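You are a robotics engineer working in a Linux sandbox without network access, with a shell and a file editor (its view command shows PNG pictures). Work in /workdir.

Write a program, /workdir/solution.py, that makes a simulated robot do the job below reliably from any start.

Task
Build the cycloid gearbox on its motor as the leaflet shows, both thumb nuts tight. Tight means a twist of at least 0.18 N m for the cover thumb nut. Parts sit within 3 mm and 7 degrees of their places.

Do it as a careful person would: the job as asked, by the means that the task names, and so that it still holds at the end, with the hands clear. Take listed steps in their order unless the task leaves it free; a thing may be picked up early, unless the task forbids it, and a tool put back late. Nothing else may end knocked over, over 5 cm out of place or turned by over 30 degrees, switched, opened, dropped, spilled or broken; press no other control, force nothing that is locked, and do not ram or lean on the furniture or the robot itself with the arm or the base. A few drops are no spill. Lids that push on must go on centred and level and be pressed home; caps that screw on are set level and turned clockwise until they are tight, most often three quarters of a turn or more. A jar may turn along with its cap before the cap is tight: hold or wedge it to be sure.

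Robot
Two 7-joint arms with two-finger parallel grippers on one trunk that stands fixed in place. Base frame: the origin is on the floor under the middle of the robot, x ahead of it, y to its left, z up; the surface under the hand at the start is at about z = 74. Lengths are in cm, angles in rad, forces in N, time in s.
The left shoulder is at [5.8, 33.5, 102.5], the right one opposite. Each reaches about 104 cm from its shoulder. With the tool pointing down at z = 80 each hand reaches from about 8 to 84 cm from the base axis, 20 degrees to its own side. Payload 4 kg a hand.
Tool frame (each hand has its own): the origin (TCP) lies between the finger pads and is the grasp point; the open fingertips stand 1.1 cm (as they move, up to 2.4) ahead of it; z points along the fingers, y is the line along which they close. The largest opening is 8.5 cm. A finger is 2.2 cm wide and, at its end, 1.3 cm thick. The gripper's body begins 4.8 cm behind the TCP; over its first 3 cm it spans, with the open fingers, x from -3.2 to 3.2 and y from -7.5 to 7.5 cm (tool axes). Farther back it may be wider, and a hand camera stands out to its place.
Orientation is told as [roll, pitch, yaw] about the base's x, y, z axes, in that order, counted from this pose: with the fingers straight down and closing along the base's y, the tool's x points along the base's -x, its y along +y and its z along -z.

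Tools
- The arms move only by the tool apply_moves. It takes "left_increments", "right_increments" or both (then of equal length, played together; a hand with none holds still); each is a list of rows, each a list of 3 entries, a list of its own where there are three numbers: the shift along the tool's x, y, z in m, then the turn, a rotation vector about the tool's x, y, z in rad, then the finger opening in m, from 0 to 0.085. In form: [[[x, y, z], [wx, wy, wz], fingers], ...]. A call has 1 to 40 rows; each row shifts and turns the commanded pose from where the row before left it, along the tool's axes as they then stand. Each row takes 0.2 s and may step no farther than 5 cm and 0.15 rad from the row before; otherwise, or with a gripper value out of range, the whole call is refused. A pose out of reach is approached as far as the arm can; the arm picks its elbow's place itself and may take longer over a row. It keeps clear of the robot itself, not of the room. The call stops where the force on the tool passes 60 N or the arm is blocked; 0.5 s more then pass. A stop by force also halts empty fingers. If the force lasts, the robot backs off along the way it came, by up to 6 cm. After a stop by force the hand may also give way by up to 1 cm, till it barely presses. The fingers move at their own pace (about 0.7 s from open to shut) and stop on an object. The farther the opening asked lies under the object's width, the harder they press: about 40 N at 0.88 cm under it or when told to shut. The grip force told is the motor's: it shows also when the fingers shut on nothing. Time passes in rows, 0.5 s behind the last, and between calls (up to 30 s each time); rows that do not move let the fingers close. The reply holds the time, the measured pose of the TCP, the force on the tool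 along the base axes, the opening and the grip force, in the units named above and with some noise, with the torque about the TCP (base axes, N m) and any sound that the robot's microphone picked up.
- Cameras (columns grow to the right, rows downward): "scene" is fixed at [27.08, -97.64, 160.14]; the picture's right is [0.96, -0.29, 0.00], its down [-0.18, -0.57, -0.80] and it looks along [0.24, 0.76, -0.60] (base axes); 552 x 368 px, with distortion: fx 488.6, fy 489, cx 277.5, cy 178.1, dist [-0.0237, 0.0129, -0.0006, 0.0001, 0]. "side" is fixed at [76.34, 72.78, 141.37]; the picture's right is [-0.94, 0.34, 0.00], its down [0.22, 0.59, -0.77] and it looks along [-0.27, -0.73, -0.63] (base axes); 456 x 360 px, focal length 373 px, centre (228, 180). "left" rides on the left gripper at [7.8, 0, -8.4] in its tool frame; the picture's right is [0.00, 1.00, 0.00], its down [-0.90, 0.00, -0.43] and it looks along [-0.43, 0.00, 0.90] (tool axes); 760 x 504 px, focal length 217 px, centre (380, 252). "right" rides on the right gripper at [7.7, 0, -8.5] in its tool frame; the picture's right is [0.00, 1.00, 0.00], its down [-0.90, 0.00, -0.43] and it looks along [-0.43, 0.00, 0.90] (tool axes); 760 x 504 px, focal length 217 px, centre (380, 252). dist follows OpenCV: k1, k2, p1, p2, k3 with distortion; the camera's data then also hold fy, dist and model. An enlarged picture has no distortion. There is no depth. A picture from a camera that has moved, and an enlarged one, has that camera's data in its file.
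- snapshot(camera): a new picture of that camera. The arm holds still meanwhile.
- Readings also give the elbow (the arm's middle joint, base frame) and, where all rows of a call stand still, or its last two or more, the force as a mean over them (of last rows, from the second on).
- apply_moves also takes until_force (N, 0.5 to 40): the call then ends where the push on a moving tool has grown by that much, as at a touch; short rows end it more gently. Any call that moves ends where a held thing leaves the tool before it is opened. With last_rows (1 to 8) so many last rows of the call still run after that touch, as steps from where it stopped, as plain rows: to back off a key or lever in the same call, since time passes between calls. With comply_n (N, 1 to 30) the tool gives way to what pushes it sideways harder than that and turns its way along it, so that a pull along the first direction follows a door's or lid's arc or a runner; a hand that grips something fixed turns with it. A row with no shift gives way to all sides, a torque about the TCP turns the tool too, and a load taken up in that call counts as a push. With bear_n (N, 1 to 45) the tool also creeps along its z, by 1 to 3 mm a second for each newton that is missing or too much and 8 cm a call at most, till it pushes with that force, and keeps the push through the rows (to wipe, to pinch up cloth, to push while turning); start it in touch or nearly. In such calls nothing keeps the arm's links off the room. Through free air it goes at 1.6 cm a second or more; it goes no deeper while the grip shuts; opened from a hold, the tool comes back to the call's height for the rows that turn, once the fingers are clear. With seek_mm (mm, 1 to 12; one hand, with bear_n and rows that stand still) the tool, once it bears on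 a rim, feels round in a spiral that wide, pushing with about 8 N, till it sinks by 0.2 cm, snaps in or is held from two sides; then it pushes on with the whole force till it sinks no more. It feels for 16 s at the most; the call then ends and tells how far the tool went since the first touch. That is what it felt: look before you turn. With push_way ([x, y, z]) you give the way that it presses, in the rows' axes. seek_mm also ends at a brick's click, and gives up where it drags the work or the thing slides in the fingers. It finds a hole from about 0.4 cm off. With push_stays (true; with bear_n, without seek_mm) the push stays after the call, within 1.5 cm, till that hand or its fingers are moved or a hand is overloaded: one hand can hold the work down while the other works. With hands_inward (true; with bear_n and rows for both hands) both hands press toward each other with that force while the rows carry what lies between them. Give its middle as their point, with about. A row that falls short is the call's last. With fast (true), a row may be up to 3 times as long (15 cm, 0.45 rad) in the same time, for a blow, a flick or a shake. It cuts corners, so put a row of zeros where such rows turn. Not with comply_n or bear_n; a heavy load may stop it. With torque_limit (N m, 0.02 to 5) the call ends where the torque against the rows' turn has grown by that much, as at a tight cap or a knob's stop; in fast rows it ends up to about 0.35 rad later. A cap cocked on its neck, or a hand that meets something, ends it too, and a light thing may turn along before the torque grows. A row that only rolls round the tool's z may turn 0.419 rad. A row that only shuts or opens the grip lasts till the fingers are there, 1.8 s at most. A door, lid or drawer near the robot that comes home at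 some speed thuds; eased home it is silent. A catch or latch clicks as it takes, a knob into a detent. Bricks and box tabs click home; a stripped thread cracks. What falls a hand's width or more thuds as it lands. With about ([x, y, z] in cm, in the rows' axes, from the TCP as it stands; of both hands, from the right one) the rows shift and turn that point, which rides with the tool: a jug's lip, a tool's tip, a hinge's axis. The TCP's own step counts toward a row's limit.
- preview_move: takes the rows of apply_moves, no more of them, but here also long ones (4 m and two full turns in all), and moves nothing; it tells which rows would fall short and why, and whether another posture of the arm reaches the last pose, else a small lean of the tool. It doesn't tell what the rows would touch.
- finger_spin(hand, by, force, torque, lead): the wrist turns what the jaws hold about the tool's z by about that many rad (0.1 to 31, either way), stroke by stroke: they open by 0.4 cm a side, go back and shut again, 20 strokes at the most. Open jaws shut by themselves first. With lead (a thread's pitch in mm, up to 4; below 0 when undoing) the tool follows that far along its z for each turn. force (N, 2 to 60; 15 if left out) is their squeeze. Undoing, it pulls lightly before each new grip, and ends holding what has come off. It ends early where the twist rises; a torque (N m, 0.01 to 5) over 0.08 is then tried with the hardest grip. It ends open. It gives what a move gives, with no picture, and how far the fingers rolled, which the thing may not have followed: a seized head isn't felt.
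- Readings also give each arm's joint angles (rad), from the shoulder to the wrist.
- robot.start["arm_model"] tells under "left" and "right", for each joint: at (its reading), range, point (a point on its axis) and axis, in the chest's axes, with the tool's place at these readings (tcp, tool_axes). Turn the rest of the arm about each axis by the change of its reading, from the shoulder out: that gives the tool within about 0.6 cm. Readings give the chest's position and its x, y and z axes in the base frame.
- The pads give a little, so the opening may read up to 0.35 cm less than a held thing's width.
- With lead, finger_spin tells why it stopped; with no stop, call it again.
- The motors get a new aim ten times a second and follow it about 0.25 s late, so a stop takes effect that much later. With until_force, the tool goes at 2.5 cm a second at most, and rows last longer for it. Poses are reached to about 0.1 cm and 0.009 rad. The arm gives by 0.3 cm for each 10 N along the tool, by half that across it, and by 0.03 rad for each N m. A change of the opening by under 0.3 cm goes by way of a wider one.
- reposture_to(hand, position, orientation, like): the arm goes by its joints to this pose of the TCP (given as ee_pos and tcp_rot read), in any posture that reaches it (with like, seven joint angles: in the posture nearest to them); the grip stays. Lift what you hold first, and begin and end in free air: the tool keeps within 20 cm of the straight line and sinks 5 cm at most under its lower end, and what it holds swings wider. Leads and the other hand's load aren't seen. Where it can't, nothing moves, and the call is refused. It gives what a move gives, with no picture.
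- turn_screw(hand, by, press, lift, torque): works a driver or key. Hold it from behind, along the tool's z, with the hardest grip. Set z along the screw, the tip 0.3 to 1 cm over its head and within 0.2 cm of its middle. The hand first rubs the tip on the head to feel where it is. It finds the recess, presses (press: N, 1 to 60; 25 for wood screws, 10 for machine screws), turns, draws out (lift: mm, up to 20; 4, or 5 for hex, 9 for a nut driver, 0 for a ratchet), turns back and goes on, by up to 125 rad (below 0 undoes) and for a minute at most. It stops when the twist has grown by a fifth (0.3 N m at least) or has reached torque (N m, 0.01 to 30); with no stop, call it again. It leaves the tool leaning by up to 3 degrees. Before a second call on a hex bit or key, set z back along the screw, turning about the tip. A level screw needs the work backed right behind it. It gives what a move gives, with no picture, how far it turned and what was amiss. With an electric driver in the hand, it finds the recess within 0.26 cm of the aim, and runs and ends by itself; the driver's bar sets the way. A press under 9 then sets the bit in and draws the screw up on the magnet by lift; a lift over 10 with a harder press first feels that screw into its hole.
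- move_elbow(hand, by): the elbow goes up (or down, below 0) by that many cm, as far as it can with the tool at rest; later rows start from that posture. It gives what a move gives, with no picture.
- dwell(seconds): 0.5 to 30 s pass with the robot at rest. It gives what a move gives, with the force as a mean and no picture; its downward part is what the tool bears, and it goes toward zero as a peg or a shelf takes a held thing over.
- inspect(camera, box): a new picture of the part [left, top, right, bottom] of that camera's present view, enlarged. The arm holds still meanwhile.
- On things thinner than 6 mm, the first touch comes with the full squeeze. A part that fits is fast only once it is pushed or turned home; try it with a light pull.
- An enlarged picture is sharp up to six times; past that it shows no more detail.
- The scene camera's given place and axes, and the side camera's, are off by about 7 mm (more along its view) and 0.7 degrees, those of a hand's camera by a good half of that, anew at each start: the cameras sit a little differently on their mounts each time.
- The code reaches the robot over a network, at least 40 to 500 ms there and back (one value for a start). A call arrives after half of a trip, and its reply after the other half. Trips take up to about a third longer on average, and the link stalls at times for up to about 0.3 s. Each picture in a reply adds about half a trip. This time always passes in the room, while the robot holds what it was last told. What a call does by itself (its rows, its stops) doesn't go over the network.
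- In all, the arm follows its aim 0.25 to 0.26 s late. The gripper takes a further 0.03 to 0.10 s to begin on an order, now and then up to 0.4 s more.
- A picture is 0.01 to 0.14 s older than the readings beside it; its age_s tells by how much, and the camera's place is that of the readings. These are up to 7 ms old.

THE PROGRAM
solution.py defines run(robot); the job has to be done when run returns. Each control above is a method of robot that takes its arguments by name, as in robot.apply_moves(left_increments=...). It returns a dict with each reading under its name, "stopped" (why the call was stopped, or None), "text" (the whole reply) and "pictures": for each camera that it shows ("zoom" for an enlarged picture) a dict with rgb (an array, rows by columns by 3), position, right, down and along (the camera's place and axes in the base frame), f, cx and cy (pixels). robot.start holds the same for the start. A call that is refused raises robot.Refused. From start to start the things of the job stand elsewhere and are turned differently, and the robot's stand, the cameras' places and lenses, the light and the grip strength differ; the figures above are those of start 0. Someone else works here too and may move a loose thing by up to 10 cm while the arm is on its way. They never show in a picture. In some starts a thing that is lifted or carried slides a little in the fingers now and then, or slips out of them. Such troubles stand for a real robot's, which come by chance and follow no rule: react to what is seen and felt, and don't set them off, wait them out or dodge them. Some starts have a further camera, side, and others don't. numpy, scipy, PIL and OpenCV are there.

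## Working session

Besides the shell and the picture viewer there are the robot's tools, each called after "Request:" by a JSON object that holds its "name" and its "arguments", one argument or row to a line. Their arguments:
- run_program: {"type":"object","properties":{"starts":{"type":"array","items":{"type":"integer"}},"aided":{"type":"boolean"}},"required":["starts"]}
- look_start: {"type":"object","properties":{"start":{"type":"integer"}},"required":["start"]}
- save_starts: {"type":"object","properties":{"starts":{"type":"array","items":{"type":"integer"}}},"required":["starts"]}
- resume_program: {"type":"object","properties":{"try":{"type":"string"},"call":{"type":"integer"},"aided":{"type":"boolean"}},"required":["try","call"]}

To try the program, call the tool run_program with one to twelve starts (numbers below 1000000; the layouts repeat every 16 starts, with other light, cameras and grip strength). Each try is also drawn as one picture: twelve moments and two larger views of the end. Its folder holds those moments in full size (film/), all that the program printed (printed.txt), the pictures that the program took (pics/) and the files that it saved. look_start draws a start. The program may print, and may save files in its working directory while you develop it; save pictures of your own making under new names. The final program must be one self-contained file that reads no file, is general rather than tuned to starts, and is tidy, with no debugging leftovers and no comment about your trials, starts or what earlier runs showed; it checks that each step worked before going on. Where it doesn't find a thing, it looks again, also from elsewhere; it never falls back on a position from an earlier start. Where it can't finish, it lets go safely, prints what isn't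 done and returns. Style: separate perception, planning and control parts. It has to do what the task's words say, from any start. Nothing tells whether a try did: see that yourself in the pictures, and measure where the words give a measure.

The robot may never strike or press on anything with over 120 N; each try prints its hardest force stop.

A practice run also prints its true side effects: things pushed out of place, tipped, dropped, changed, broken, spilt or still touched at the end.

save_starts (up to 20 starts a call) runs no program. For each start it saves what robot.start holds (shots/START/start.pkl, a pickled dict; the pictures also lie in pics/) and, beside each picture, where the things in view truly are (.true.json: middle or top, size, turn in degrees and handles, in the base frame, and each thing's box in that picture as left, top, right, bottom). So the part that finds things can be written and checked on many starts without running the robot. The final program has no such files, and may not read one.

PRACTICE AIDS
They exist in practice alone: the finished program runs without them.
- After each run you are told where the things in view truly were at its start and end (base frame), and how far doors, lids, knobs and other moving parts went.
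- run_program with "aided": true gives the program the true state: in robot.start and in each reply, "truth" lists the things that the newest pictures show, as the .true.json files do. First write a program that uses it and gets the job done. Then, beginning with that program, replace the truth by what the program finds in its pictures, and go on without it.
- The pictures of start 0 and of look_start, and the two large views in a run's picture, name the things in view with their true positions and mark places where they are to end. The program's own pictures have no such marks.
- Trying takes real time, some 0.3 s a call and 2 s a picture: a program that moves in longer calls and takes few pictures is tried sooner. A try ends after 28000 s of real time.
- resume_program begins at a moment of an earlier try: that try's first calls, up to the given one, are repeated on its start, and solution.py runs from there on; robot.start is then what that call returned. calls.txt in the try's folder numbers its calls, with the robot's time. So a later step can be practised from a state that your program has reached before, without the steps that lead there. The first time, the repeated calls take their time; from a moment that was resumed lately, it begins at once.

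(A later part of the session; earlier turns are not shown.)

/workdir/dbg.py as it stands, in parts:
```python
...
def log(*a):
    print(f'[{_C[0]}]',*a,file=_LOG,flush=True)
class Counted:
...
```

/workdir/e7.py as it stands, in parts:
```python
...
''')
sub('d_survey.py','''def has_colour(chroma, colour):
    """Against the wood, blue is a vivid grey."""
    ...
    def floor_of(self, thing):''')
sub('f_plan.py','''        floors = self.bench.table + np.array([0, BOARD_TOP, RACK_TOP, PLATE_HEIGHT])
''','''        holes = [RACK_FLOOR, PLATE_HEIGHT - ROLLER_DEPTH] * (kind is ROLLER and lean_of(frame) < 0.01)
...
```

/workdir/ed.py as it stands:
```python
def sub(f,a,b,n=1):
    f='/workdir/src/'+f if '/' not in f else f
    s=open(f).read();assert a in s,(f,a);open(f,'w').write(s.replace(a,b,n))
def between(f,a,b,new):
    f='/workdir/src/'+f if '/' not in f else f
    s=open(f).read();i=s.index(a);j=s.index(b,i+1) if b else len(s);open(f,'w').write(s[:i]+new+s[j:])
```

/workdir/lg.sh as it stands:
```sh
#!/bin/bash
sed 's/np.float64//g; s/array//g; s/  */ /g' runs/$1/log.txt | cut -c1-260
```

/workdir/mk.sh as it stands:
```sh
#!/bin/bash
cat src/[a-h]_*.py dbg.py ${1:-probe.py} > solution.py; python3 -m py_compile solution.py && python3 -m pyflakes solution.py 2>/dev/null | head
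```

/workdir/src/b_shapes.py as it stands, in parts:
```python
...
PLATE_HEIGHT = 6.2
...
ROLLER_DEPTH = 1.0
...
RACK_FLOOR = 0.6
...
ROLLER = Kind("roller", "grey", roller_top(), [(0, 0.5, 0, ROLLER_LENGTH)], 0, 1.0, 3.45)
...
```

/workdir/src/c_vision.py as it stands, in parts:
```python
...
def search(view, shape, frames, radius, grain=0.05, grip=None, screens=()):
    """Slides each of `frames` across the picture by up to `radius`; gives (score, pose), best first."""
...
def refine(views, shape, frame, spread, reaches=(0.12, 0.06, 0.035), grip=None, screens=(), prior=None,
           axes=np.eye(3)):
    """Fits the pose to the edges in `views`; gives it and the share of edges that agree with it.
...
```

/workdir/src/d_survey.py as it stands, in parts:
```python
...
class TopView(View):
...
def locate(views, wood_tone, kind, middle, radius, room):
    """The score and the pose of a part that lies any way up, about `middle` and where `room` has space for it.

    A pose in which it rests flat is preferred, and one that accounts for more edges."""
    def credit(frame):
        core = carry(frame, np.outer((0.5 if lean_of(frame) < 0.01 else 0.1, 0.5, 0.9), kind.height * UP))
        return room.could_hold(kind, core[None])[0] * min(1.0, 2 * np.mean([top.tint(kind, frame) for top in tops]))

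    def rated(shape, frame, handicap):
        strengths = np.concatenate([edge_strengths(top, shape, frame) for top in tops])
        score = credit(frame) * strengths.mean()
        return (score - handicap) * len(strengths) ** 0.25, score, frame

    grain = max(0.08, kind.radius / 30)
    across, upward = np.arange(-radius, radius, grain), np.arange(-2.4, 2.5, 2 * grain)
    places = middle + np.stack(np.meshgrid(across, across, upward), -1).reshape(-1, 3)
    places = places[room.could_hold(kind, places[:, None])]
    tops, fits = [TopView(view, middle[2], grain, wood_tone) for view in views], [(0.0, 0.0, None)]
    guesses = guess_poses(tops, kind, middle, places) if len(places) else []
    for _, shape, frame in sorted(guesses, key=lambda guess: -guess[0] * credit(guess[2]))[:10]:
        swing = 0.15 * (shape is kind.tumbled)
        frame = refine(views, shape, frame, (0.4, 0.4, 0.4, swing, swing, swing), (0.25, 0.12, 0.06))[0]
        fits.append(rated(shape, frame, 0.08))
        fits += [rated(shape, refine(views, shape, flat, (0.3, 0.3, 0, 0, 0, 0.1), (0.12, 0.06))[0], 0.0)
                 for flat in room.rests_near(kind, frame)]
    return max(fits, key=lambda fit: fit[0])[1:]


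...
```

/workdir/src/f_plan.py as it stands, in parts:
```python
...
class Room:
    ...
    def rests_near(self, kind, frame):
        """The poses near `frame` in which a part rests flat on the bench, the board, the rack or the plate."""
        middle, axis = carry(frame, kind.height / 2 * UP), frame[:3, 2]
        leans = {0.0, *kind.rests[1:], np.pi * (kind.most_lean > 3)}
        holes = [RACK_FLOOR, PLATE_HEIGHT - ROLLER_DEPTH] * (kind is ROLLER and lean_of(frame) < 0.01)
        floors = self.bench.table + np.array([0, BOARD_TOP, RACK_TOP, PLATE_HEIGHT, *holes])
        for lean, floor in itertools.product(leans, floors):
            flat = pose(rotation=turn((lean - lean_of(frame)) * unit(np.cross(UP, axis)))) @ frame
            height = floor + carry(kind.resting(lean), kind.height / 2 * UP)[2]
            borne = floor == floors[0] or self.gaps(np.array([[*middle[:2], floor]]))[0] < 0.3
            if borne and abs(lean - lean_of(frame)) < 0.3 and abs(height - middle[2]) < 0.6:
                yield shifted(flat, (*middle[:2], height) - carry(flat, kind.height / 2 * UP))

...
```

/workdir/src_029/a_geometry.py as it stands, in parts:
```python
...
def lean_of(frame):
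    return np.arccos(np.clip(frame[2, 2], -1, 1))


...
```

```bash
cd /workdir && python3 - <<'E'
from ed import *
sub('f_plan.py',"holes = [RACK_FLOOR, PLATE_HEIGHT - ROLLER_DEPTH] * (kind is ROLLER and lean_of(frame) < 0.01)","holes = [RACK_FLOOR, PLATE_HEIGHT - ROLLER_DEPTH] if kind is ROLLER and lean_of(frame) < 0.01 else []")
E
nproc
(python3 t34.py 029_start10 65 73 76 103 110 113 122 135 138 157 174 206 222 238 > /tmp/o1.txt 2>&1 &
python3 t34.py 029_start14 60 66 102 108 > /tmp/o2.txt 2>&1 && python3 t34.py 029_start7 119 >> /tmp/o2.txt 2>&1 &
python3 t34.py 029_start3 49 55 66 76 84 94 118 143 150 156 168 201 209 216 184 > /tmp/o3.txt 2>&1 & wait); cut -c1-170 /tmp/o1.txt /tmp/o2.txt /tmp/o3.txt; cat an5.py an6.py
```

```text
2
029_start10 65 roller was 0.55 now 0.81 [ 54.02 -26.5   76.77] 0 [([54.1, -26.5, 76.9], 0)] 7s
029_start10 73 roller was 0.02 now 0.00 [ 58.76 -27.2   76.17] None [([58.1, -31.7, 76.9], 0)] 6s
029_start10 76 roller was 0.21 now 0.25 [ 53.8  -30.79  77.97] 0 [([53.2, -30.6, 76.9], 0)] 7s
029_start10 103 roller was 0.45 now 0.51 [59.8  -8.78 83.81] 32 [([60.7, -3.7, 81.5], 0)] 9s
029_start10 110 roller was 0.46 now 0.50 [54.94 -6.45 81.52] 45 [([60.7, -3.7, 81.5], 0)] 8s
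029_start10 113 roller was 0.45 now 0.51 [59.42 -8.99 84.25] 33 [([60.7, -3.7, 81.5], 0)] 5s
029_start10 122 roller was 0.44 now 0.76 [58.69 -4.62 84.07] 0 [([60.7, -3.7, 81.5], 0)] 5s
029_start10 135 roller was 0.47 now 0.54 [55.59 -5.22 83.72] 36 [([60.7, -3.7, 81.5], 0)] 5s
029_start10 138 roller was 0.46 now 0.46 [56.31 -3.76 83.77] 62 [([60.7, -3.7, 81.5], 0)] 5s
029_start10 157 roller was 0.48 now 0.53 [60.15 -5.05 84.26] 34 [([60.7, -3.7, 81.5], 0)] 5s
029_start10 174 roller was 0.51 now 0.82 [ 53.14 -30.58  76.77] 0 [([53.2, -30.6, 76.9], 0)] 4s
029_start10 206 roller was 0.58 now 0.81 [ 52.07 -33.75  77.97] 0 [([52.2, -33.8, 78.1], 0)] 4s
029_start10 222 roller was 0.52 now 0.60 [ 55.91 -15.51  75.26] 81 [([55.9, -15.5, 75.1], 73)] 5s
029_start10 238 roller was 0.55 now 0.75 [ 55.64 -14.1   76.97] 0 [([55.7, -14.2, 77.2], 0)] 6s
029_start14 60 roller was 0.22 now 0.22 [ 57.02 -22.76  75.24] 90 [([61.5, -18.8, 82.5], 0)] 8s
029_start14 66 roller was 0.58 now 0.60 [ 61.49 -18.88  82.44] 0 [([61.5, -18.8, 82.5], 0)] 7s
029_start14 102 roller was 0.50 now 0.82 [ 58.44 -42.96  76.84] 0 [([58.5, -42.9, 76.9], 0)] 7s
029_start14 108 roller was 0.34 now 0.33 [ 54.5  -46.21  77.49] 38 [([53.4, -46.8, 76.9], 0)] 6s
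029_start7 119 roller was 0.49 now 0.70 [ 67.   -25.17  76.21] 0 [([66.9, -25.1, 76.3], 0)] 8s
029_start3 49 roller was 0.46 now 0.79 [ 60.97 -15.39  76.85] 0 [([61.0, -15.3, 76.9], 0)] 6s
029_start3 55 roller was 0.37 now 0.20 [ 61.44 -19.99  78.05] 0 [([61.2, -19.5, 76.9], 0)] 7s
029_start3 66 roller was 0.36 now 0.36 [59.23 64.41 74.44] 90 [([61.0, -15.3, 76.9], 0)] 7s
029_start3 76 roller was 0.44 now 0.36 [92.85 64.91 74.44] 90 [([61.0, -15.3, 76.9], 0)] 6s
029_start3 84 roller was 0.50 now 0.78 [ 56.02 -15.56  76.85] 0 [([56.1, -15.5, 76.9], 0)] 8s
029_start3 94 roller was 0.36 now 0.32 [ 90.72 -10.6   77.83] 65 [([65.8, 6.3, 81.5], 0)] 4s
029_start3 118 roller was 0.55 now 0.79 [ 61.11 -16.35  78.05] 0 [([61.2, -16.3, 78.1], 0)] 4s
029_start3 143 roller was 0.42 now 0.33 [59.44 65.31 74.44] 90 [([63.4, 7.3, 81.5], 0)] 4s
029_start3 150 roller was 0.42 now 0.38 [91.32 64.56 74.44] 90 [([89.1, 5.2, 74.5], 90)] 3s
029_start3 156 roller was 0.45 now 0.60 [63.6   1.79 82.82] 0 [([65.7, 1.6, 81.5], 180)] 5s
029_start3 168 roller was 0.54 now 0.62 [60.24 -6.31 74.88] 80 [([60.3, -6.3, 75.0], 76)] 5s
029_start3 201 cover was 0.64 now 0.72 [59.43 23.97 75.63] 11 [([59.4, 24.0, 75.7], 11)] 12s
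029_start3 209 thumb nut was 0.73 now 0.72 [64.37 25.25 74.69] 0 [([72.3, 28.3, 74.7], 0)] 6s
029_start3 216 thumb nut was 0.60 now 0.71 [71.24 21.51 75.34] 90 [([71.2, 21.5, 75.4], 90)] 7s
029_start3 184 flange was 0.71 now 0.71 [70.21 16.58 76.84] 0 [([70.2, 16.6, 76.9], 0)] 6s
import sys,re,glob
for r in sys.argv[1:]:
  for f in sorted(glob.glob(f'runs/{r}*/log.txt')):
    out=[];last=None;step=-1;taps=0
    for l in open(f):
        if '== step' in l: step=int(l.split()[3]);taps=0
        if '  tap' in l: taps+=1
        if 'truth' in l:
            y=dict((n,float(a)) for n,z,a in re.findall(r"\('(\w+) ?', \[[\d.-]+, [\d.-]+, ([\d.]+)\], ([\d.-]+)",l) if (n,z) in(('yellow','80.8'),('green','82.1')))
            cur=(y.get('yellow'),y.get('green'))
            if cur[0] is not None and cur!=last and(cur[1] is not None or last is None or last[1] is None):
                out.append(f"s{step}/{taps}t:{cur[0]+90:+.0f}"+(f",{cur[1]+90:+.0f}" if cur[1] is not None else ''));last=cur
    print(f.split('/')[1],' '.join(out))
import sys,re,glob,numpy as np
rows=[]
num=lambda s:np.array(s.split(),float)
for r in sys.argv[1:]:
  for f in sorted(glob.glob(f'runs/{r}*/log.txt')):
    y=g=None;taps=[];before=None;step=0;mv=[]
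    for l in open(f):
        if '== step' in l: step=int(l.split()[3]);taps=[];before=(y,g)
        if '] hold' in l: taps=[];before=(y,g)
        if '  tap' in l and 4<=step<12:
            b=re.findall(r'\[([^\]]*)\]',l)[1:];taps.append([num(x) for x in b])
        if 'truth' in l:
            d=dict((n,float(a)+90) for n,z,a in re.findall(r"\('(\w+) ?', \[[\d.-]+, [\d.-]+, ([\d.]+)\], ([\d.-]+)",l) if (n,z) in(('yellow','80.8'),('green','82.1')))
            y=d.get('yellow',y);g=d.get('green',g)
        m=re.search(r'fitted \d+ roller \S+ \[(.*?)\]',l)
        if m and taps:
            p=num(m[1]);a=np.round(np.arctan2(p[1],p[0])/(np.pi/4))*np.pi/4;o=np.array([np.cos(a-np.pi/2),np.sin(a-np.pi/2)]);t=np.array([-o[1],o[0]])
            rows.append((f.split('/')[1][1:3]+'_'+f.split('/')[1][9:],step,round(np.degrees(a)),len(taps),min(x[1][:2]@o for x in taps),taps[-1][1][:2]@t,taps[-1][2][:2]@o,(p[:2]@[np.cos(a),np.sin(a)])-3.3,y-before[0],g-before[1]));taps=[]
for x in rows:
    if x[1]==4 or abs(x[-1])>=2 or abs(x[-2])>=2: print('%s s%d a%d n%d rad %.2f tan %.2f F %.1f seen %.2f dy %+d dg %+d'%x)
A=np.array([x[3:] for x in rows]);print(len(A),'taps',np.bincount(A[:,0].astype(int)),'rad',A[:,1].mean().round(3),A[:,1].std().round(3))
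for lo,hi in((-1,-.05),(-.05,0),(0,.04),(.04,.08),(.08,1)):
    k=(A[:,1]>=lo)&(A[:,1]<hi);print(lo,hi,k.sum(),'mean|dg|',np.abs(A[k,-1]).mean().round(2),'taps',A[k,0].mean().round(1))
```

```bash
cd /workdir && cat src/c_vision.py
```

```text
# ======================================================================================
# Perception: pictures, and fitting the edges of a known shape to them
# ======================================================================================

class View:
    """A picture and its camera. `mount` is the camera's offset from its stated place."""

    def __init__(self, picture, mount=np.zeros(6), tool=None):
        self.rgb = picture["rgb"]
        self.focal = picture["f"]
        self.centre = np.array([picture["cx"], picture["cy"]]) - 0.5
        self.stated = stated_camera(picture)
        self.tool = tool
        self.remount(mount)
        self._tones = None

    def remount(self, mount):
        self.camera = self.stated @ pose(mount[:3], turn(mount[3:]))
        self.eye = self.camera[:3, 3]
        return self

    def project(self, points):
        local = (np.asarray(points, float) - self.eye) @ self.camera[:3, :3]
        return self.centre + self.focal * local[..., :2] / np.maximum(local[..., 2:], 1e-3)

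    def rays(self, pixels):
        flat = (np.asarray(pixels, float) - self.centre) / self.focal
        return np.concatenate([flat, np.ones_like(flat[..., :1])], -1) @ self.camera[:3, :3].T

    def on_level(self, pixels, height):
        rays = self.rays(pixels)
        return self.eye + rays * (height - self.eye[2]) / np.minimum(rays[..., 2:], -1e-3)

    def cm_per_pixel(self, point):
        return ((point - self.eye) @ self.camera[:3, 2]) / self.focal

    def shows(self, pixels, border=2):
        size = np.array(self.rgb.shape[1::-1])
        return np.all((pixels >= border) & (pixels < size - border), axis=-1)

    @property
    def tones(self):
        """Log brightness, red over green and blue over green; their steps ignore the light."""
        if self._tones is None:
            level = 0.15 * float(np.median(self.rgb)) + 5
            logs = np.log(cv2.GaussianBlur(self.rgb.astype(np.float32), (0, 0), 0.8) + level)
            red, green, blue = cv2.split(logs)
            self._tones = cv2.merge([(red + green + blue) / 3, red - green, blue - green])
        return self._tones


def stated_camera(picture):
    u, _, v = np.linalg.svd(np.array([picture["right"], picture["down"], picture["along"]]).T)
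    return pose(picture["position"], u @ v)


def sample(image, pixels):
    pixels = np.asarray(pixels, np.float32)
    return cv2.remap(image, pixels[..., 0], pixels[..., 1], cv2.INTER_LINEAR,
                     borderMode=cv2.BORDER_REPLICATE)


class Outline:
    """The edges of a shape that a view can show with the shape at a given pose."""

    def __init__(self, view, shape, frame, grip=None, screens=()):
        eye = carry(inverse(frame), view.eye)
        points, tangents, sides, polar, groups = shape.edges_from(eye)
        world = carry(frame, points)
        pixels = view.project(world)
        keep = view.shows(pixels, 4)
        if grip is not None:
            keep &= ~behind_fingers(view, world, grip)
        for screen, place in screens:
            back = inverse(place)
            keep &= ~screen.hides(carry(back, world), carry(back, view.eye))
        along = unit(view.project(carry(frame, points + 0.01 * tangents)) - pixels)
        normals = np.stack([along[:, 1], -along[:, 0]], 1)
        outward = view.project(carry(frame, points + 0.01 * sides)) - pixels
        normals *= np.where(np.sum(outward * normals, 1) < 0, -1, 1)[:, None]
        self.view = view
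        self.points, self.pixels, self.normals = points[keep], pixels[keep], normals[keep]
        self.polar, self.groups = polar[keep], groups[keep]

    def lock_on(self, reach):
        """Finds the picture's edge across each point, within `reach` pixels."""
        steps = np.arange(-np.ceil(reach) - 1, np.ceil(reach) + 1.01, 0.5)
        lines = self.pixels[:, None] + steps[None, :, None] * self.normals[:, None]
        slope = 2 * np.gradient(sample(self.view.tones, lines), axis=1)
        polar = self.polar[:, None]
        strength = np.where(polar == 0, norm(slope), np.maximum(slope[..., 0] * polar, 0))
        peak = np.zeros_like(strength, bool)
        peak[:, 1:-1] = (strength[:, 1:-1] >= strength[:, :-2]) & (strength[:, 1:-1] > strength[:, 2:])
        appeal = np.sqrt(strength) * peak * np.exp(-0.5 * (steps / reach) ** 2)
        best = np.clip(appeal.argmax(1), 1, len(steps) - 2)
        rows = np.arange(len(best))
        before, top, after = (strength[rows, best + k] for k in (-1, 0, 1))
        fraction = np.clip(0.5 * (before - after) / np.minimum(before - 2 * top + after, -1e-6), -1, 1)
        self.found = self.pixels + (steps[best] + 0.5 * fraction)[:, None] * self.normals
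        self.weights = np.clip((top * peak[rows, best] - 0.008) / 0.025, 0, 1)
        return self

    def misses(self, frame):
        return np.sum((self.view.project(carry(frame, self.points)) - self.found) * self.normals, 1)


def behind_fingers(view, points, grip):
    """Which points the fingers of the camera's own hand hide, at the opening `grip`."""
    back = inverse(view.tool)
    eye, local = carry(back, view.eye), carry(back, points)
    path = local[:, None] + np.linspace(0.005, 0.6, 60)[None, :, None] * (eye - local)[:, None]
    x, y, z = np.abs(path[..., 0]), np.abs(path[..., 1]) - grip / 2, path[..., 2] - finger_tip(grip)
    finger = (x < 1.2) & (y > -0.05) & (y < 1.45) & (z < 0.1) & (z > -3.7)
    knuckle = (x < 2.1) & (y > -0.3) & (y < 3.4) & (z <= -3.5)
    body = (x < 3.3) & (path[..., 2] < -4.6)
    return np.any(finger | knuckle | body, axis=1)


class Slider:
    """Scores outlines that lie among `pixels` at every shift across the picture of up to `radius`."""

    def __init__(self, view, pixels, resolution, radius, grain):
        self.low = np.maximum(pixels.min(0) - radius / resolution - 8, 0).astype(int)
        high = (pixels.max(0) + radius / resolution + 9).astype(int)
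        self.scale = min(1.0, resolution / grain)
        self.span = int(np.ceil(radius * self.scale / resolution))
        tones = cv2.resize(view.tones[self.low[1]:high[1], self.low[0]:high[0]], None, fx=self.scale, fy=self.scale,
                           interpolation=cv2.INTER_AREA)
        self.down, self.across = np.gradient(cv2.GaussianBlur(tones, (0, 0), 0.8), axis=(0, 1))
        self.layers = {}

    def layer(self, direction, polar):
        if (direction, polar) not in self.layers:
            cos, sin = np.float32(heading(direction * TAU / 16)[:2])
            slope, skew = cos * self.across + sin * self.down, sin * self.across - cos * self.down
            strength = (norm(slope) if polar == 0 else slope[..., 0] * polar) - 0.5 * norm(skew)
            self.layers[direction, polar] = np.pad(strength / (np.abs(strength) + 0.04), self.span)
        return self.layers[direction, polar]

    def scores(self, outline):
        size = 2 * self.span + 1
        spots = np.round((outline.pixels - self.low + 0.5) * self.scale - 0.5).astype(int)
        spots = np.clip(spots, 0, np.array(self.down.shape[1::-1]) - 1)
        directions = np.round(np.arctan2(*outline.normals.T[::-1]) * 16 / TAU).astype(int) % 16
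        total = np.zeros((size, size), np.float32)
        for (u, v), direction, polar in zip(spots.tolist(), directions.tolist(), outline.polar.tolist()):
            total += self.layer(direction, polar)[v:v + size, u:u + size]
        return total

    def cells(self, shifts):
        """The rows and columns of the scores for shifts given in pixels."""
        return tuple(np.clip(np.round(shifts * self.scale).astype(int) + self.span, 0, 2 * self.span).T[::-1])


def search(view, shape, frames, radius, grain=0.05, grip=None, screens=()):
    """Slides each of `frames` across the picture by up to `radius`; gives (score, pose), best first."""
    outlines = [(frame, Outline(view, shape, frame, grip, screens)) for frame in frames]
    outlines = [(frame, outline) for frame, outline in outlines if len(outline.points) >= 8]
    if not outlines:
        return []
    pixels = [outline.pixels for _, outline in outlines]
    slider = Slider(view, np.vstack(pixels), view.cm_per_pixel(carry(frames[0], shape.middle)), radius, grain)
    results = []
    for frame, outline in outlines:
        total = slider.scores(outline) / max(len(outline.points), 0.8 * max(map(len, pixels)))
        v, u = np.unravel_index(total.argmax(), total.shape)
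        anchor = carry(frame, shape.middle)
        pixel = view.project(anchor) + (np.array([u, v]) - slider.span) / slider.scale
        results.append((float(total[v, u]), shifted(frame, view.on_level(pixel, anchor[2]) - anchor)))
    return sorted(results, key=lambda result: -result[0])


def refine(views, shape, frame, spread, reaches=(0.12, 0.06, 0.035), grip=None, screens=(), prior=None,
           axes=np.eye(3)):
    """Fits the pose to the edges in `views`; gives it and the share of edges that agree with it.

    `spread` tells how far the pose may lie from `prior`: three shifts, then three turns, along `axes`."""
    prior = frame if prior is None else prior
    pivot = carry(prior, shape.middle)
    spread = np.maximum(spread, 1e-4)

    def placed(values):
        change = values * spread
        return pose(pivot + axes @ change[:3], turn(axes @ change[3:])) @ shifted(prior, -pivot)

    offsets = np.array([carry(frame, shape.middle) - pivot, turn_vector(frame[:3, :3] @ prior[:3, :3].T)])
    values = np.where(spread > 1e-4, (offsets @ axes).ravel() / spread, 0)
    outlines = []
    for reach in (*reaches, reaches[-1]):
        outlines = [Outline(view, shape, placed(values), grip, screens) for view in views]
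        outlines = [outline.lock_on(max(1.5, reach / outline.view.cm_per_pixel(pivot)))
                    for outline in outlines if len(outline.points) >= 8]
        if not outlines:
            return frame, 0.0

        def costs(change):
            trial = values + change
            terms = [trial]
            for outline in outlines:
                width = max(0.6, 0.25 * reach / outline.view.cm_per_pixel(pivot))
                miss = outline.misses(placed(trial)) / width
                terms.append(0.7 * outline.weights * np.sign(miss) * np.sqrt(np.log1p(miss ** 2)))
            return np.concatenate(terms)

        values = values + least_squares(costs, np.zeros(6), method="lm", max_nfev=80, xtol=1e-4, ftol=1e-4).x
    frame = placed(values)
    agree = [(np.abs(outline.misses(frame)) < max(1.0, 0.02 / outline.view.cm_per_pixel(pivot)))
             & (outline.weights > 0.3) for outline in outlines]
    return frame, float(np.mean(np.concatenate(agree)))


def calibrate(views, shape, frame):
    """Fits the camera's mount and the pose of a level shape to many views of it.

    Gives both, and the typical miss in pixels."""
    outlines = []
    for view in views:
        for _, start in search(view, shape, [frame], 2.0):
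            fitted, agreement = refine([view], shape, start, (0.5, 0.5, 0.5, 0, 0, 0.04), (0.2, 0.1, 0.05))
            if agreement > 0.3:
                outlines.append(Outline(view, shape, fitted).lock_on(2.5))
    if len(outlines) < 5:
        return np.zeros(6), frame, np.inf

    def misses(values):
        for outline in outlines:
            outline.view.remount(values[:6])
        terms = [outline.weights * outline.misses(upright(values[6:9], values[9])) for outline in outlines]
        return np.concatenate(terms + [values[:6] / np.repeat([1.0, 0.015], 3)])

    values = np.r_[np.zeros(6), frame[:3, 3], yaw_of(frame)]
    for width in (5.0, 0.7):
        values = least_squares(misses, values, loss="soft_l1", f_scale=width, x_scale="jac").x
    return values[:6], upright(values[6:9], values[9]), float(np.median(np.abs(misses(values))))


def edge_strengths(view, shape, frame, grip=None):
    """How well the picture shows each point on the edges of a shape at just this pose."""
    outline = Outline(view, shape, frame, grip)
    if len(outline.points) < 8:
        return np.zeros(8)
    across, along = (norm(np.subtract(*sample(view.tones, [outline.pixels + step, outline.pixels - step])))
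                     for step in (1.5 * outline.normals, 1.5 * outline.normals[:, ::-1] * [1, -1]))
    strength = across - 0.5 * along
    return strength / (np.abs(strength) + 0.1)


def edge_score(view, shape, frame, grip):
    return float(edge_strengths(view, shape, frame, grip).mean())


def fit_pins(view, frame, grip):
    """Turns the pose of the flange so that its pins lie where the picture shows them."""
    turns = FLANGE.yaws(0.01)
    scores = np.array([edge_score(view, FLANGE_PINS, frame @ upright((0, 0, 0), yaw), grip) for yaw in turns])
    scores += 0.6 * (np.roll(scores, 1) + np.roll(scores, -1))
    return frame @ upright((0, 0, 0), wrap(turns[scores.argmax()], LOBE_PITCH))


def finger_middle(view, grip):
    """Where along the tool's y the picture shows the middle between the fingers."""
    across = np.arange(-190, 191) * 0.01
    points = [[(1.1, y, finger_tip(grip) - back) for y in across + np.sign(across) * (grip / 2 - 0.25)]
              for back in np.linspace(0.3, 2.0, 16)]
    brightness = sample(view.tones[..., 0], view.project(carry(view.tool, points)))
    edges = np.sqrt(np.median(np.abs(np.gradient(brightness, axis=1)), 0)) * (np.abs(across) > 0.045)
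    edges -= edges.mean()
    return 0.005 * (np.convolve(edges, edges)[330:431].argmax() - 50)


def greyness(view, frame):
    """By how much the top of a roller at `frame` is greyer than the rest of the picture."""
    blue_over_red = view.tones[..., 2] - view.tones[..., 1]
    spots = view.project(carry(frame, ring(0.2, 8) + ROLLER_LENGTH * UP))
    return np.median(sample(blue_over_red, spots[None])) - np.median(blue_over_red[::4, ::4])


def fit_standing(view, kind, frame, radius, grip, screens=()):
    """The score and the pose of an upright part within `radius` of `frame`."""
    keyed = kind.period > 0 and kind is not FLANGE
    turns = wrap(kind.yaws(0.1 / kind.radius), kind.period) if keyed else [0.0]
    frames = [frame @ upright((0, 0, 0), yaw) for yaw in turns]
    if kind is ROLLER and radius > 0.6:
        steps = np.arange(0.3 - radius, radius, 0.6)
        results = search(view, kind.shape, [shifted(frame, (x, y, 0)) for x in steps for y in steps], 0.4, grip=grip)
        results = ((score, found) for score, found in results if greyness(view, found) > 0.12
                   and not behind_fingers(view, carry(found, [kind.shape.middle]), grip)[0])
    else:
        results = iter(search(view, kind.shape, frames, radius, grip=grip, screens=screens))
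    for score, found in results:
        found = refine([view], kind.shape, found, (0.3, 0.3, 0, 0, 0, 0.1 * keyed), grip=grip, screens=screens)[0]
        return max([score] + [best for best, _ in search(view, kind.shape, [found], 0.05, grip=grip, screens=screens)]), found
    return 0.0, frame


def fit_roller_in_hand(view, frame, grip):
    """Finds each end of the roller along the pads; the foot is likelier where it hangs as it did."""
    across = np.cross(view.tool[:3, 1], frame[:3, 2])
    shifts = np.arange(-50, 51) * 0.02

    def end(shape, expected, doubt):
        scores = np.array([edge_score(view, shape, shifted(frame, shift * across), grip) for shift in shifts])
        best = (scores - doubt * (1 - np.exp(-((shifts - expected) / 0.12) ** 2))).argmax()
        near = np.maximum(scores - 0.7 * scores[best], 1e-6) * (np.abs(shifts - shifts[best]) < 0.05)
        return scores[best], np.average(shifts, weights=near)

    score, top = end(ROLLER.shape, 0.0, 0.05)
    clarity, foot = end(ROLLER_FOOT, top, 0.22)
    foot = top + (foot - top) * np.clip((clarity - 0.15) / 0.15, 0, 1)
    swing = turn(np.cross(frame[:3, 2], across) * (top - foot) / ROLLER_LENGTH)
    return score, pose(frame[:3, 3] + foot * across, swing @ frame[:3, :3])


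def fit_in_hand(view, kind, frame, grip):
    """The score and the pose of a part that sits between the fingers about at `frame`.

    It may have slid along the pads or turned; a tall part may also have swung about the line of closing."""
    axes = view.tool[:3, :3]
    if kind not in DISCS:
        off_middle = carry(inverse(view.tool), carry(frame, kind.tip * UP))[1] - finger_middle(view, grip)
        frame = shifted(frame, -off_middle * axes[:, 1])
    if kind is ROLLER:
        return fit_roller_in_hand(view, frame, grip)
    pivot, tall = carry(frame, kind.shape.middle), kind is FLANGE
    keyed = kind.period > 0 and not tall
    swings = np.arange(-3, 4) * 0.04 if tall else [0.0]
    spins = np.arange(-3, 4) * 0.08 / kind.radius if keyed else [0.0]
    frames = [pose(pivot + slide * axes[:, 0], turn(swing * axes[:, 1]) @ turn(spin * frame[:3, 2]))
              @ shifted(frame, -pivot) for slide in np.arange(-2, 3) * 0.25 for swing in swings for spin in spins]
    score, found = (search(view, kind.shape, frames, 0.14, grip=grip) + [(0.0, frame)])[0]
    level = turn(np.cross(axes[:, 2], -frame[:3, 2])) @ axes
    spread = (0.3, 0.3, 0, 0, 0.1 * tall, 0.1 * keyed)
    found = refine([view], kind.shape, found, spread, grip=grip, prior=frame, axes=level)[0]
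    return score, fit_pins(view, found, grip) if kind is FLANGE else found
```

```bash
cd /workdir && python3 - <<'E'
from ed import *
sub('d_survey.py',"""        swing = 0.15 * (shape is kind.tumbled)
        frame = refine(views, shape, frame, (0.4, 0.4, 0.4, swing, swing, swing), (0.25, 0.12, 0.06))[0]
        fits.append(rated(shape, frame, 0.08))
""","""        free = shape is kind.tumbled
        frame = refine(views, shape, frame, np.repeat([0.4, 0.15 * free], 3), (0.25, 0.12, 0.06))[0]
        fits += [rated(shape, frame, 0.08)] if free else []
""")
E
cat > probe_cam.py <<'E'
_run=run
_os=ordered_steps
def ordered_steps(h,b): return _os(h,b)[:8]
def run(robot):
    try: _run(Counted(robot))
    except Exception:
        import traceback;log(traceback.format_exc());raise
E
./mk.sh probe_cam.py; python3 an5.py 026 028 029 | cut -c1-300
(python3 t34.py 029_start10 65 122 174 206 238 > /tmp/o1.txt 2>&1 &
python3 t34.py 029_start3 49 156 118 > /tmp/o3.txt 2>&1 ; python3 t34.py 029_start14 66 102 >> /tmp/o3.txt;  wait); cut -c1-170 /tmp/o1.txt /tmp/o3.txt
```

```text
026_start0 s0/1t:-1 s1/2t:-3 s2/1t:-3,+0 s4/1t:-3,+1 s5/5t:-4,+4 s7/10t:-7,+3 s8/2t:-7,+0 s9/9t:-1,+0 s10/1t:-1,+2 s11/2t:+0,+2
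026_start1 s0/1t:+1 s1/5t:-1 s2/4t:-1,+0 s3/8t:-1,-1 s4/1t:-1,+0 s6/4t:-3,-1 s7/3t:-2,-1 s8/15t:+0,+0 s9/4t:+0,-2 s10/1t:+0,-4 s11/1t:+0,-3
028_start12 s0/1t:-1 s1/2t:-2 s2/1t:-2,-2 s4/1t:-2,+1 s8/1t:-2,+0 s10/1t:-2,-2
028_start4 s0/1t:-1 s1/1t:-2 s2/1t:-2,-2 s3/4t:-2,-3 s9/1t:-2,-2
028_start5 s0/8t:-2 s2/1t:-2,+1 s3/6t:-2,+0 s4/1t:-2,+6 s5/1t:-2,+7 s9/1t:-2,+6 s10/1t:-2,+5
028_start9 s0/11t:-1 s2/1t:-1,+0 s4/1t:-1,+4 s5/3t:-1,+6 s6/1t:-1,+7 s8/1t:-1,+6 s10/1t:-1,+4 s11/1t:-1,+5
029_start10 s0/1t:+2 s1/1t:+0 s2/4t:+0,-1 s3/1t:+0,-2 s4/1t:+0,-1 s6/1t:+0,+0 s7/1t:+0,-1 s8/1t:+0,+0 s9/1t:+0,-1 s10/1t:+0,+1
029_start14 s0/1t:+1 s2/1t:+1,+0 s4/1t:+1,+3 s5/0t:+1,+2 s5/1t:+1,+3 s9/1t:+1,+2 s10/2t:+1,+1 s11/2t:+1,+3 s14/0t:+1,+5
029_start2 s0/1t:+1 s1/12t:-5
029_start3 s0/1t:-2 s1/1t:-1 s2/1t:-1,-1 s8/3t:-1,+0 s10/1t:-1,+1
029_start7 s0/3t:-1 s2/3t:-1,+1 s3/4t:-1,+2 s4/1t:-1,+8 s5/1t:-1,+9 s6/1t:-1,+10 s7/1t:-1,+9 s9/0t:-1,+5 s9/1t:-1,+4 s11/1t:-1,+5
029_start10 65 roller was 0.55 now 0.81 [ 54.02 -26.5   76.77] 0 [([54.1, -26.5, 76.9], 0)] 5s
029_start10 122 roller was 0.44 now 0.42 [60.34 -4.43 83.98] 35 [([60.7, -3.7, 81.5], 0)] 6s
029_start10 174 roller was 0.51 now 0.82 [ 53.14 -30.58  76.77] 0 [([53.2, -30.6, 76.9], 0)] 5s
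029_start10 206 roller was 0.58 now 0.81 [ 52.07 -33.75  77.97] 0 [([52.2, -33.8, 78.1], 0)] 5s
029_start10 238 roller was 0.55 now 0.75 [ 55.64 -14.1   76.97] 0 [([55.7, -14.2, 77.2], 0)] 6s
029_start3 49 roller was 0.46 now 0.79 [ 60.97 -15.39  76.85] 0 [([61.0, -15.3, 76.9], 0)] 5s
029_start3 156 roller was 0.45 now 0.48 [64.64  0.82 83.85] 36 [([65.7, 1.6, 81.5], 180)] 6s
029_start3 118 roller was 0.55 now 0.79 [ 61.11 -16.35  78.05] 0 [([61.2, -16.3, 78.1], 0)] 5s
029_start14 66 roller was 0.58 now 0.60 [ 61.49 -18.88  82.44] 0 [([61.5, -18.8, 82.5], 0)] 6s
029_start14 102 roller was 0.50 now 0.82 [ 58.44 -42.96  76.84] 0 [([58.5, -42.9, 76.9], 0)] 5s
```

Request:
{"name": "run_program", "arguments": {
  "starts": [5,7,9],
  "aided": true
}}

```text
start 5: the program ran to its end; ended at 554 s after 269 calls; force stops 0; side effects: none; picture: runs/030_start5/film.png
truly, at the start (base frame, cm): yellow cam middle [79.6, 24.3, 74.6], turned -90.0 degrees; orange lobed disc middle [55.3, 16.1, 74.5], turned 106.0 degrees; green cam middle [76.8, 13.6, 74.6], turned 143.0 degrees; blue lobed disc middle [67.2, 14.6, 74.5], turned -59.0 degrees; ring roller middle [61.1, -30.2, 76.9], turned -94.0 degrees; ring roller middle [60.8, -34.4, 76.9], turned -94.0 degrees; ring roller middle [60.5, -38.6, 76.9], turned -94.0 degrees; ring roller middle [60.2, -42.8, 76.9], turned -94.0 degrees; ring roller middle [66.1, -30.6, 76.9], turned -94.0 degrees; ring roller middle [65.8, -34.8, 76.9], turned -94.0 degrees; ring roller middle [65.5, -39.0, 76.9], turned -94.0 degrees; ring roller middle [65.2, -43.1, 76.9], turned -94.0 degrees; output flange middle [58.5, 0.8, 76.9], turned 49.0 degrees; ball bearing middle [71.6, 22.4, 74.5], turned 19.0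 degrees; gearbox cover middle [76.6, -8.9, 74.9], turned 67.0 degrees; cover thumb nut middle [73.5, 5.7, 74.7], turned -43.0 degrees
truly, at the end (base frame, cm): yellow cam middle [63.4, -11.2, 80.8], turned -89.0 degrees; orange lobed disc middle [63.5, -11.3, 80.9], turned 116.0 degrees; green cam middle [63.4, -10.8, 82.1], turned -89.0 degrees; blue lobed disc middle [63.4, -11.0, 82.1], turned -89.0 degrees; ring roller middle [65.7, -8.7, 81.5], turned -80.0 degrees; ring roller middle [63.4, -7.7, 81.5], turned -124.0 degrees; ring roller middle [60.4, -38.5, 76.9], turned -93.0 degrees; ring roller middle [60.1, -42.7, 76.9], turned -93.0 degrees; ring roller middle [66.7, -11.0, 81.5], turned -117.0 degrees; ring roller middle [65.8, -13.3, 81.5], turned -116.0 degrees; ring roller middle [65.4, -38.8, 76.9], turned -93.0 degrees; ring roller middle [65.1, -43.0, 76.9], turned -93.0 degrees; output flange middle [58.5, 0.8, 76.9], turned 49.0 degrees; ball bearing middle [71.6, 22.4, 74.5], turned 19.0 degrees; gearbox cover middle [76.6, -8.9, 74.9], turned 67.0 degrees; cover thumb nut middle [73.5, 5.7, 74.7], turned -43.0 degrees
The gearbox is built and both thumb nuts are tight.

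start 7: the program ran to its end; ended at 595 s after 272 calls; force stops 0; side effects: none; picture: runs/030_start7/film.png
truly, at the start (base frame, cm): yellow cam middle [57.9, 24.3, 74.6], turned 51.0 degrees; orange lobed disc middle [74.2, 23.8, 74.5], turned -164.0 degrees; green cam middle [66.1, -28.2, 74.6], turned 117.0 degrees; blue lobed disc middle [87.5, 10.4, 74.5], turned 170.0 degrees; ring roller middle [58.5, -39.3, 76.9], turned -63.0 degrees; ring roller middle [60.4, -43.0, 76.9], turned -63.0 degrees; ring roller middle [62.3, -46.8, 76.9], turned -63.0 degrees; ring roller middle [64.2, -50.5, 76.9], turned -63.0 degrees; ring roller middle [63.0, -37.0, 76.9], turned -63.0 degrees; ring roller middle [64.9, -40.8, 76.9], turned -63.0 degrees; ring roller middle [66.8, -44.5, 76.9], turned -63.0 degrees; ring roller middle [68.6, -48.3, 76.9], turned -63.0 degrees; output flange middle [54.7, -21.0, 76.9], turned -92.0 degrees; ball bearing middle [64.6, 14.8, 74.5], turned -2.0 degrees; gearbox cover middle [83.1, -6.6, 74.9], turned 118.0 degrees; cover thumb nut middle [66.3, 4.0, 74.7], turned -86.0 degrees
truly, at the end (base frame, cm): yellow cam middle [68.4, -16.2, 80.8], turned -90.0 degrees; orange lobed disc middle [68.5, -16.2, 80.9], turned -141.0 degrees; green cam middle [68.4, -15.8, 82.1], turned -85.0 degrees; blue lobed disc middle [68.2, -15.8, 82.1], turned 170.0 degrees; ring roller middle [70.7, -18.3, 81.5], turned -11.0 degrees; ring roller middle [68.4, -12.7, 81.5], turned -29.0 degrees; ring roller middle [62.3, -46.8, 76.9], turned -63.0 degrees; ring roller middle [64.2, -50.5, 76.9], turned -63.0 degrees; ring roller middle [71.7, -16.0, 81.5], turned -15.0 degrees; ring roller middle [70.7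, -13.7, 81.5], turned 26.0 degrees; ring roller middle [66.7, -44.5, 76.9], turned -63.0 degrees; ring roller middle [68.6, -48.3, 76.9], turned -63.0 degrees; output flange middle [54.7, -21.0, 76.9], turned -92.0 degrees; ball bearing middle [64.6, 14.8, 74.5], turned -2.0 degrees; gearbox cover middle [83.1, -6.6, 74.9], turned 118.0 degrees; cover thumb nut middle [66.3, 4.0, 74.7], turned -86.0 degrees
The gearbox is built and both thumb nuts are tight.

start 9: the program ran to its end; ended at 490 s after 247 calls; force stops 0; side effects: none; picture: runs/030_start9/film.png
truly, at the start (base frame, cm): yellow cam middle [71.6, -17.1, 74.6], turned -112.0 degrees; orange lobed disc middle [60.5, 13.7, 74.5], turned 94.0 degrees; green cam middle [80.4, -20.8, 74.6], turned -149.0 degrees; blue lobed disc middle [54.4, 0.8, 74.5], turned 40.0 degrees; ring roller middle [58.3, -26.0, 76.9], turned -77.0 degrees; ring roller middle [59.3, -30.1, 76.9], turned -77.0 degrees; ring roller middle [60.2, -34.1, 76.9], turned -77.0 degrees; ring roller middle [61.2, -38.2, 76.9], turned -77.0 degrees; ring roller middle [63.2, -24.8, 76.9], turned -77.0 degrees; ring roller middle [64.1, -28.9, 76.9], turned -77.0 degrees; ring roller middle [65.1, -33.0, 76.9], turned -77.0 degrees; ring roller middle [66.0, -37.1, 76.9], turned -77.0 degrees; output flange middle [71.1, -2.3, 76.9], turned 139.0 degrees; ball bearing middle [83.3, 19.6, 74.5], turned 81.0 degrees; gearbox cover middle [82.2, -35.1, 74.9], turned -96.0 degrees; cover thumb nut middle [83.8, -10.5, 74.7], turned -172.0 degrees
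truly, at the end (base frame, cm): yellow cam middle [63.4, -11.2, 80.8], turned -93.0 degrees; orange lobed disc middle [63.3, -11.3, 80.9], turned 65.0 degrees; green cam middle [63.4, -10.8, 82.1], turned -89.0 degrees; blue lobed disc middle [63.3, -10.8, 82.1], turned 115.0 degrees; ring roller middle [65.7, -8.6, 81.5], turned -61.0 degrees; ring roller middle [63.4, -7.7, 81.5], turned -24.0 degrees; ring roller middle [60.2, -34.1, 76.9], turned -77.0 degrees; ring roller middle [61.2, -38.2, 76.9], turned -77.0 degrees; ring roller middle [66.7, -11.0, 81.5], turned -99.0 degrees; ring roller middle [65.8, -13.4, 81.5], turned -9.0 degrees; ring roller middle [65.1, -33.0, 76.9], turned -77.0 degrees; ring roller middle [66.0, -37.1, 76.9], turned -77.0 degrees; output flange middle [71.1, -2.3, 76.9], turned 139.0 degrees; ball bearing middle [83.3, 19.6, 74.5], turned 81.0 degrees; gearbox cover middle [82.2, -35.1, 74.9], turned -96.0 degrees; cover thumb nut middle [83.8, -10.5, 74.7], turned -172.0 degrees
The gearbox is built and both thumb nuts are tight.
```

```bash
cd /workdir && python3 an5.py 030; ./lg.sh 030_start7 | sed -n '/== step 3/,/== step 6/p' | grep -v 'plan\|examine' | sed "s/('yellow'[^)]*), //; s/('orange'[^)]*), //" | cut -c1-190 | tail -50
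```

```text
030_start5 s0/0t:-2 s1/1t:+1 s2/2t:+1,+1 s3/1t:+1,+0 s4/2t:+1,+1
030_start7 s0/5t:+0 s2/0t:+0,+2 s2/1t:+0,+3 s4/2t:+0,+4 s5/1t:+0,+5
030_start9 s0/5t:-2 s1/0t:-3 s2/8t:-3,+2 s3/2t:-3,+1
[183] tap [-0.039 0.003] [-0.023 0.083 1.04 ] True [-0.5 0.5 -0.1] [0.003 0.001 0.002]
[184] tap [-0.049 -0.007] [-0.013 0.053 1.03 ] True [ 0.5 -0.2 0.7] [0.003 0.001 0.002]
[185] truth apply_moves [('green ', [68.4, -15.8, 82.1], -87.0, 2), ('blue l', [68.3, -15.9, 83.1], 167.0, 0)]
[185] tap [-0.049 -0.007] [-0.033 -0.087 1.02 ] True [0.6 0.4 0.8] [0.003 0.001 0.002]
[186] truth apply_moves [('green ', [68.4, -15.8, 82.1], -87.0, 0), ('blue l', [68.3, -15.7, 83.1], 167.0, 0)]
[186] tap [-0.049 -0.007] [-0.033 0.033 1.05 ] True [-0.4 0.3 0.4] [0.003 0.001 0.002]
[187] truth apply_moves [('green ', [68.4, -15.8, 82.1], -87.0, 0), ('blue l', [68.2, -15.8, 82.1], 167.0, 0)]
[187] tap [-0.069 -0.017] [-0.103 -0.007 0.08 ] True [-0.4 0.2 -0.8] [0.003 0.001 0.002]
[189] moved [-0.108 -0.049 0.03 ] 0.004
[190] moved [-0.011 -0.073 0.016] 0.007
[191] fitted 44 blue disc 0.83 [-0.185 -0.068 1.35 ] 0.1
[192] fitted 45 green cam 0.68 [-0.197 -0.035 1.2 ] 2.7
[192] == step 4 556
[193] moved [-0.063 0.069 -0.05 ] 0.006
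[195] moved [0.067 0.008 0.026] 0.003
[197] grip 1.03 23.1 [ 0.4 -0.5 -0.6] [-0.023 0.048 -0.104]
[198] moved [ 0.017 0.118 -0.184] 0.003
[199] moved [-0.057 -0.104 0.07 ] 0.005
[200] hold 47 0.67 [-0.075 0.017 0. -0. 0.008 -0. ] 1.03 abs [-0.037 0.072 5.746]
[200] theld [-0.04 -0.02 -0.08] tilt 0 0.6
[201] moved [-0.028 0.027 -0.02 ] 0.006
[203] moved [0.042 0.027 0. ] 0.005
[204] tap [0.04 0. ] [0.071 0. 0.81 ] True [-0.6 0.3 -1.1] [ 0.002 -0.002 -0.001]
[205] truth apply_moves [('green ', [68.4, -15.8, 82.1], -87.0, 3), ('blue l', [68.2, -15.8, 82.2], 167.0, 4)]
[205] tap [ 0.01 -0.01] [0.081 0.01 0.13 ] True [-0.1 0.4 -0.4] [ 0.002 -0.002 -0.001]
[206] truth apply_moves [('green ', [68.4, -15.8, 82.1], -86.0, 2), ('blue l', [68.3, -15.8, 82.2], 168.0, 2)]
[207] truth apply_moves [('green ', [68.4, -15.8, 82.1], -86.0, 0), ('blue l', [68.2, -15.8, 82.1], 168.0, 0)]
[207] moved [-0.026 -0.066 -0.08 ] 0.003
[208] fitted 48 roller 0.71 [ 0.051 3.275 -1. ] 142.5
[208] == step 5 604
[209] moved [0.175 0.034 0.14 ] 0.003
[211] moved [-0.004 0.092 -0.064] 0.007
[215] grip 1.01 23.4 [ 0.4 -0.2 0.7] [-0.014 -0.118 0.036]
[216] moved [-0.184 -0.108 -0.074] 0.003
[217] moved [-0.229 -0.102 0.11 ] 0.006
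[218] hold 50 0.65 [-0.127 0.173 0. -0. 0.002 -0. ] 1.01 abs [-0.142 0.075 5.887]
[218] theld [ 0.06 -0.12 -0.14] tilt 1 0.1
[219] moved [0.061 0.083 0.02 ] 0.005
[221] moved [ 0.121 0.133 -0.05 ] 0.004
[222] moved [-0.069 -0.017 -0. ] 0.004
[223] moved [-0.069 -0.017 0.01 ] 0.004
[224] truth apply_moves [('green ', [68.4, -15.8, 82.1], -86.0, 2), ('blue l', [68.2, -15.8, 82.2], 168.0, 3)]
[224] tap [0.028 0.028] [ 0.047 -0.074 0.01 ] True [ 0.7 0.1 -0.6] [-0.004 -0.002 -0.002]
[225] truth apply_moves [('green ', [68.4, -15.8, 82.1], -85.0, 2), ('blue l', [68.2, -15.8, 82.1], 170.0, 2)]
[226] truth apply_moves [('green ', [68.4, -15.8, 82.1], -85.0, 0), ('blue l', [68.2, -15.8, 82.1], 170.0, 0)]
[226] moved [ 0.045 -0.013 -0.11 ] 0.005
[227] fitted 51 roller 0.74 [-1.936 1.632 -1. ] -180.0
[228] moved [ 0.07 -0.18 0.056] 0.005
[229] fitted 52 roller 0.79 [-2.364 2.328 -1. ] -180.0
[229] == step 6 656
```

```bash
cd /workdir && python3 - <<'E'
import re,glob,numpy as np
T=[]
for f in glob.glob('runs/0[23][0689]_*/log.txt'):
    step=0;a=None
    for l in open(f):
        if '== step' in l: step=int(l.split()[3])
        if 4<=step<12:
            m=re.search(r'hold .* abs \[(.*?)\]',l)
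            if m: a=float(m[1].split()[2])
            m=re.search(r'theld \[(.*?)\]',l)
            if m and a: T.append((a,float(m[1].split()[2])));a=None
T=np.array(T);h=T.sum(1)-2.4
print(len(T),T.mean(0),T.std(0),np.percentile(h,[0,5,25,50,75,95,100]))
E
grep -n "3.45\|ROLLER.tip" src/*.py
```

```text
76 [ 5.86278947 -0.07460526] [0.05008974 0.11717554] [3.185   3.2445  3.3165  3.3805  3.43625 3.509   4.229  ]
src/b_shapes.py:235:ROLLER = Kind("roller", "grey", roller_top(), [(0, 0.5, 0, ROLLER_LENGTH)], 0, 1.0, 3.45)
```

```bash
cd /workdir && python3 - <<'E'
from ed import *
sub('b_shapes.py','0, 1.0, 3.45)','0, 1.0, 3.75)')
E
./mk.sh; cat probe.py
```

```text
_run=run
def run(robot):
    try: _run(Counted(robot))
    except Exception:
        import traceback;log(traceback.format_exc());raise
```

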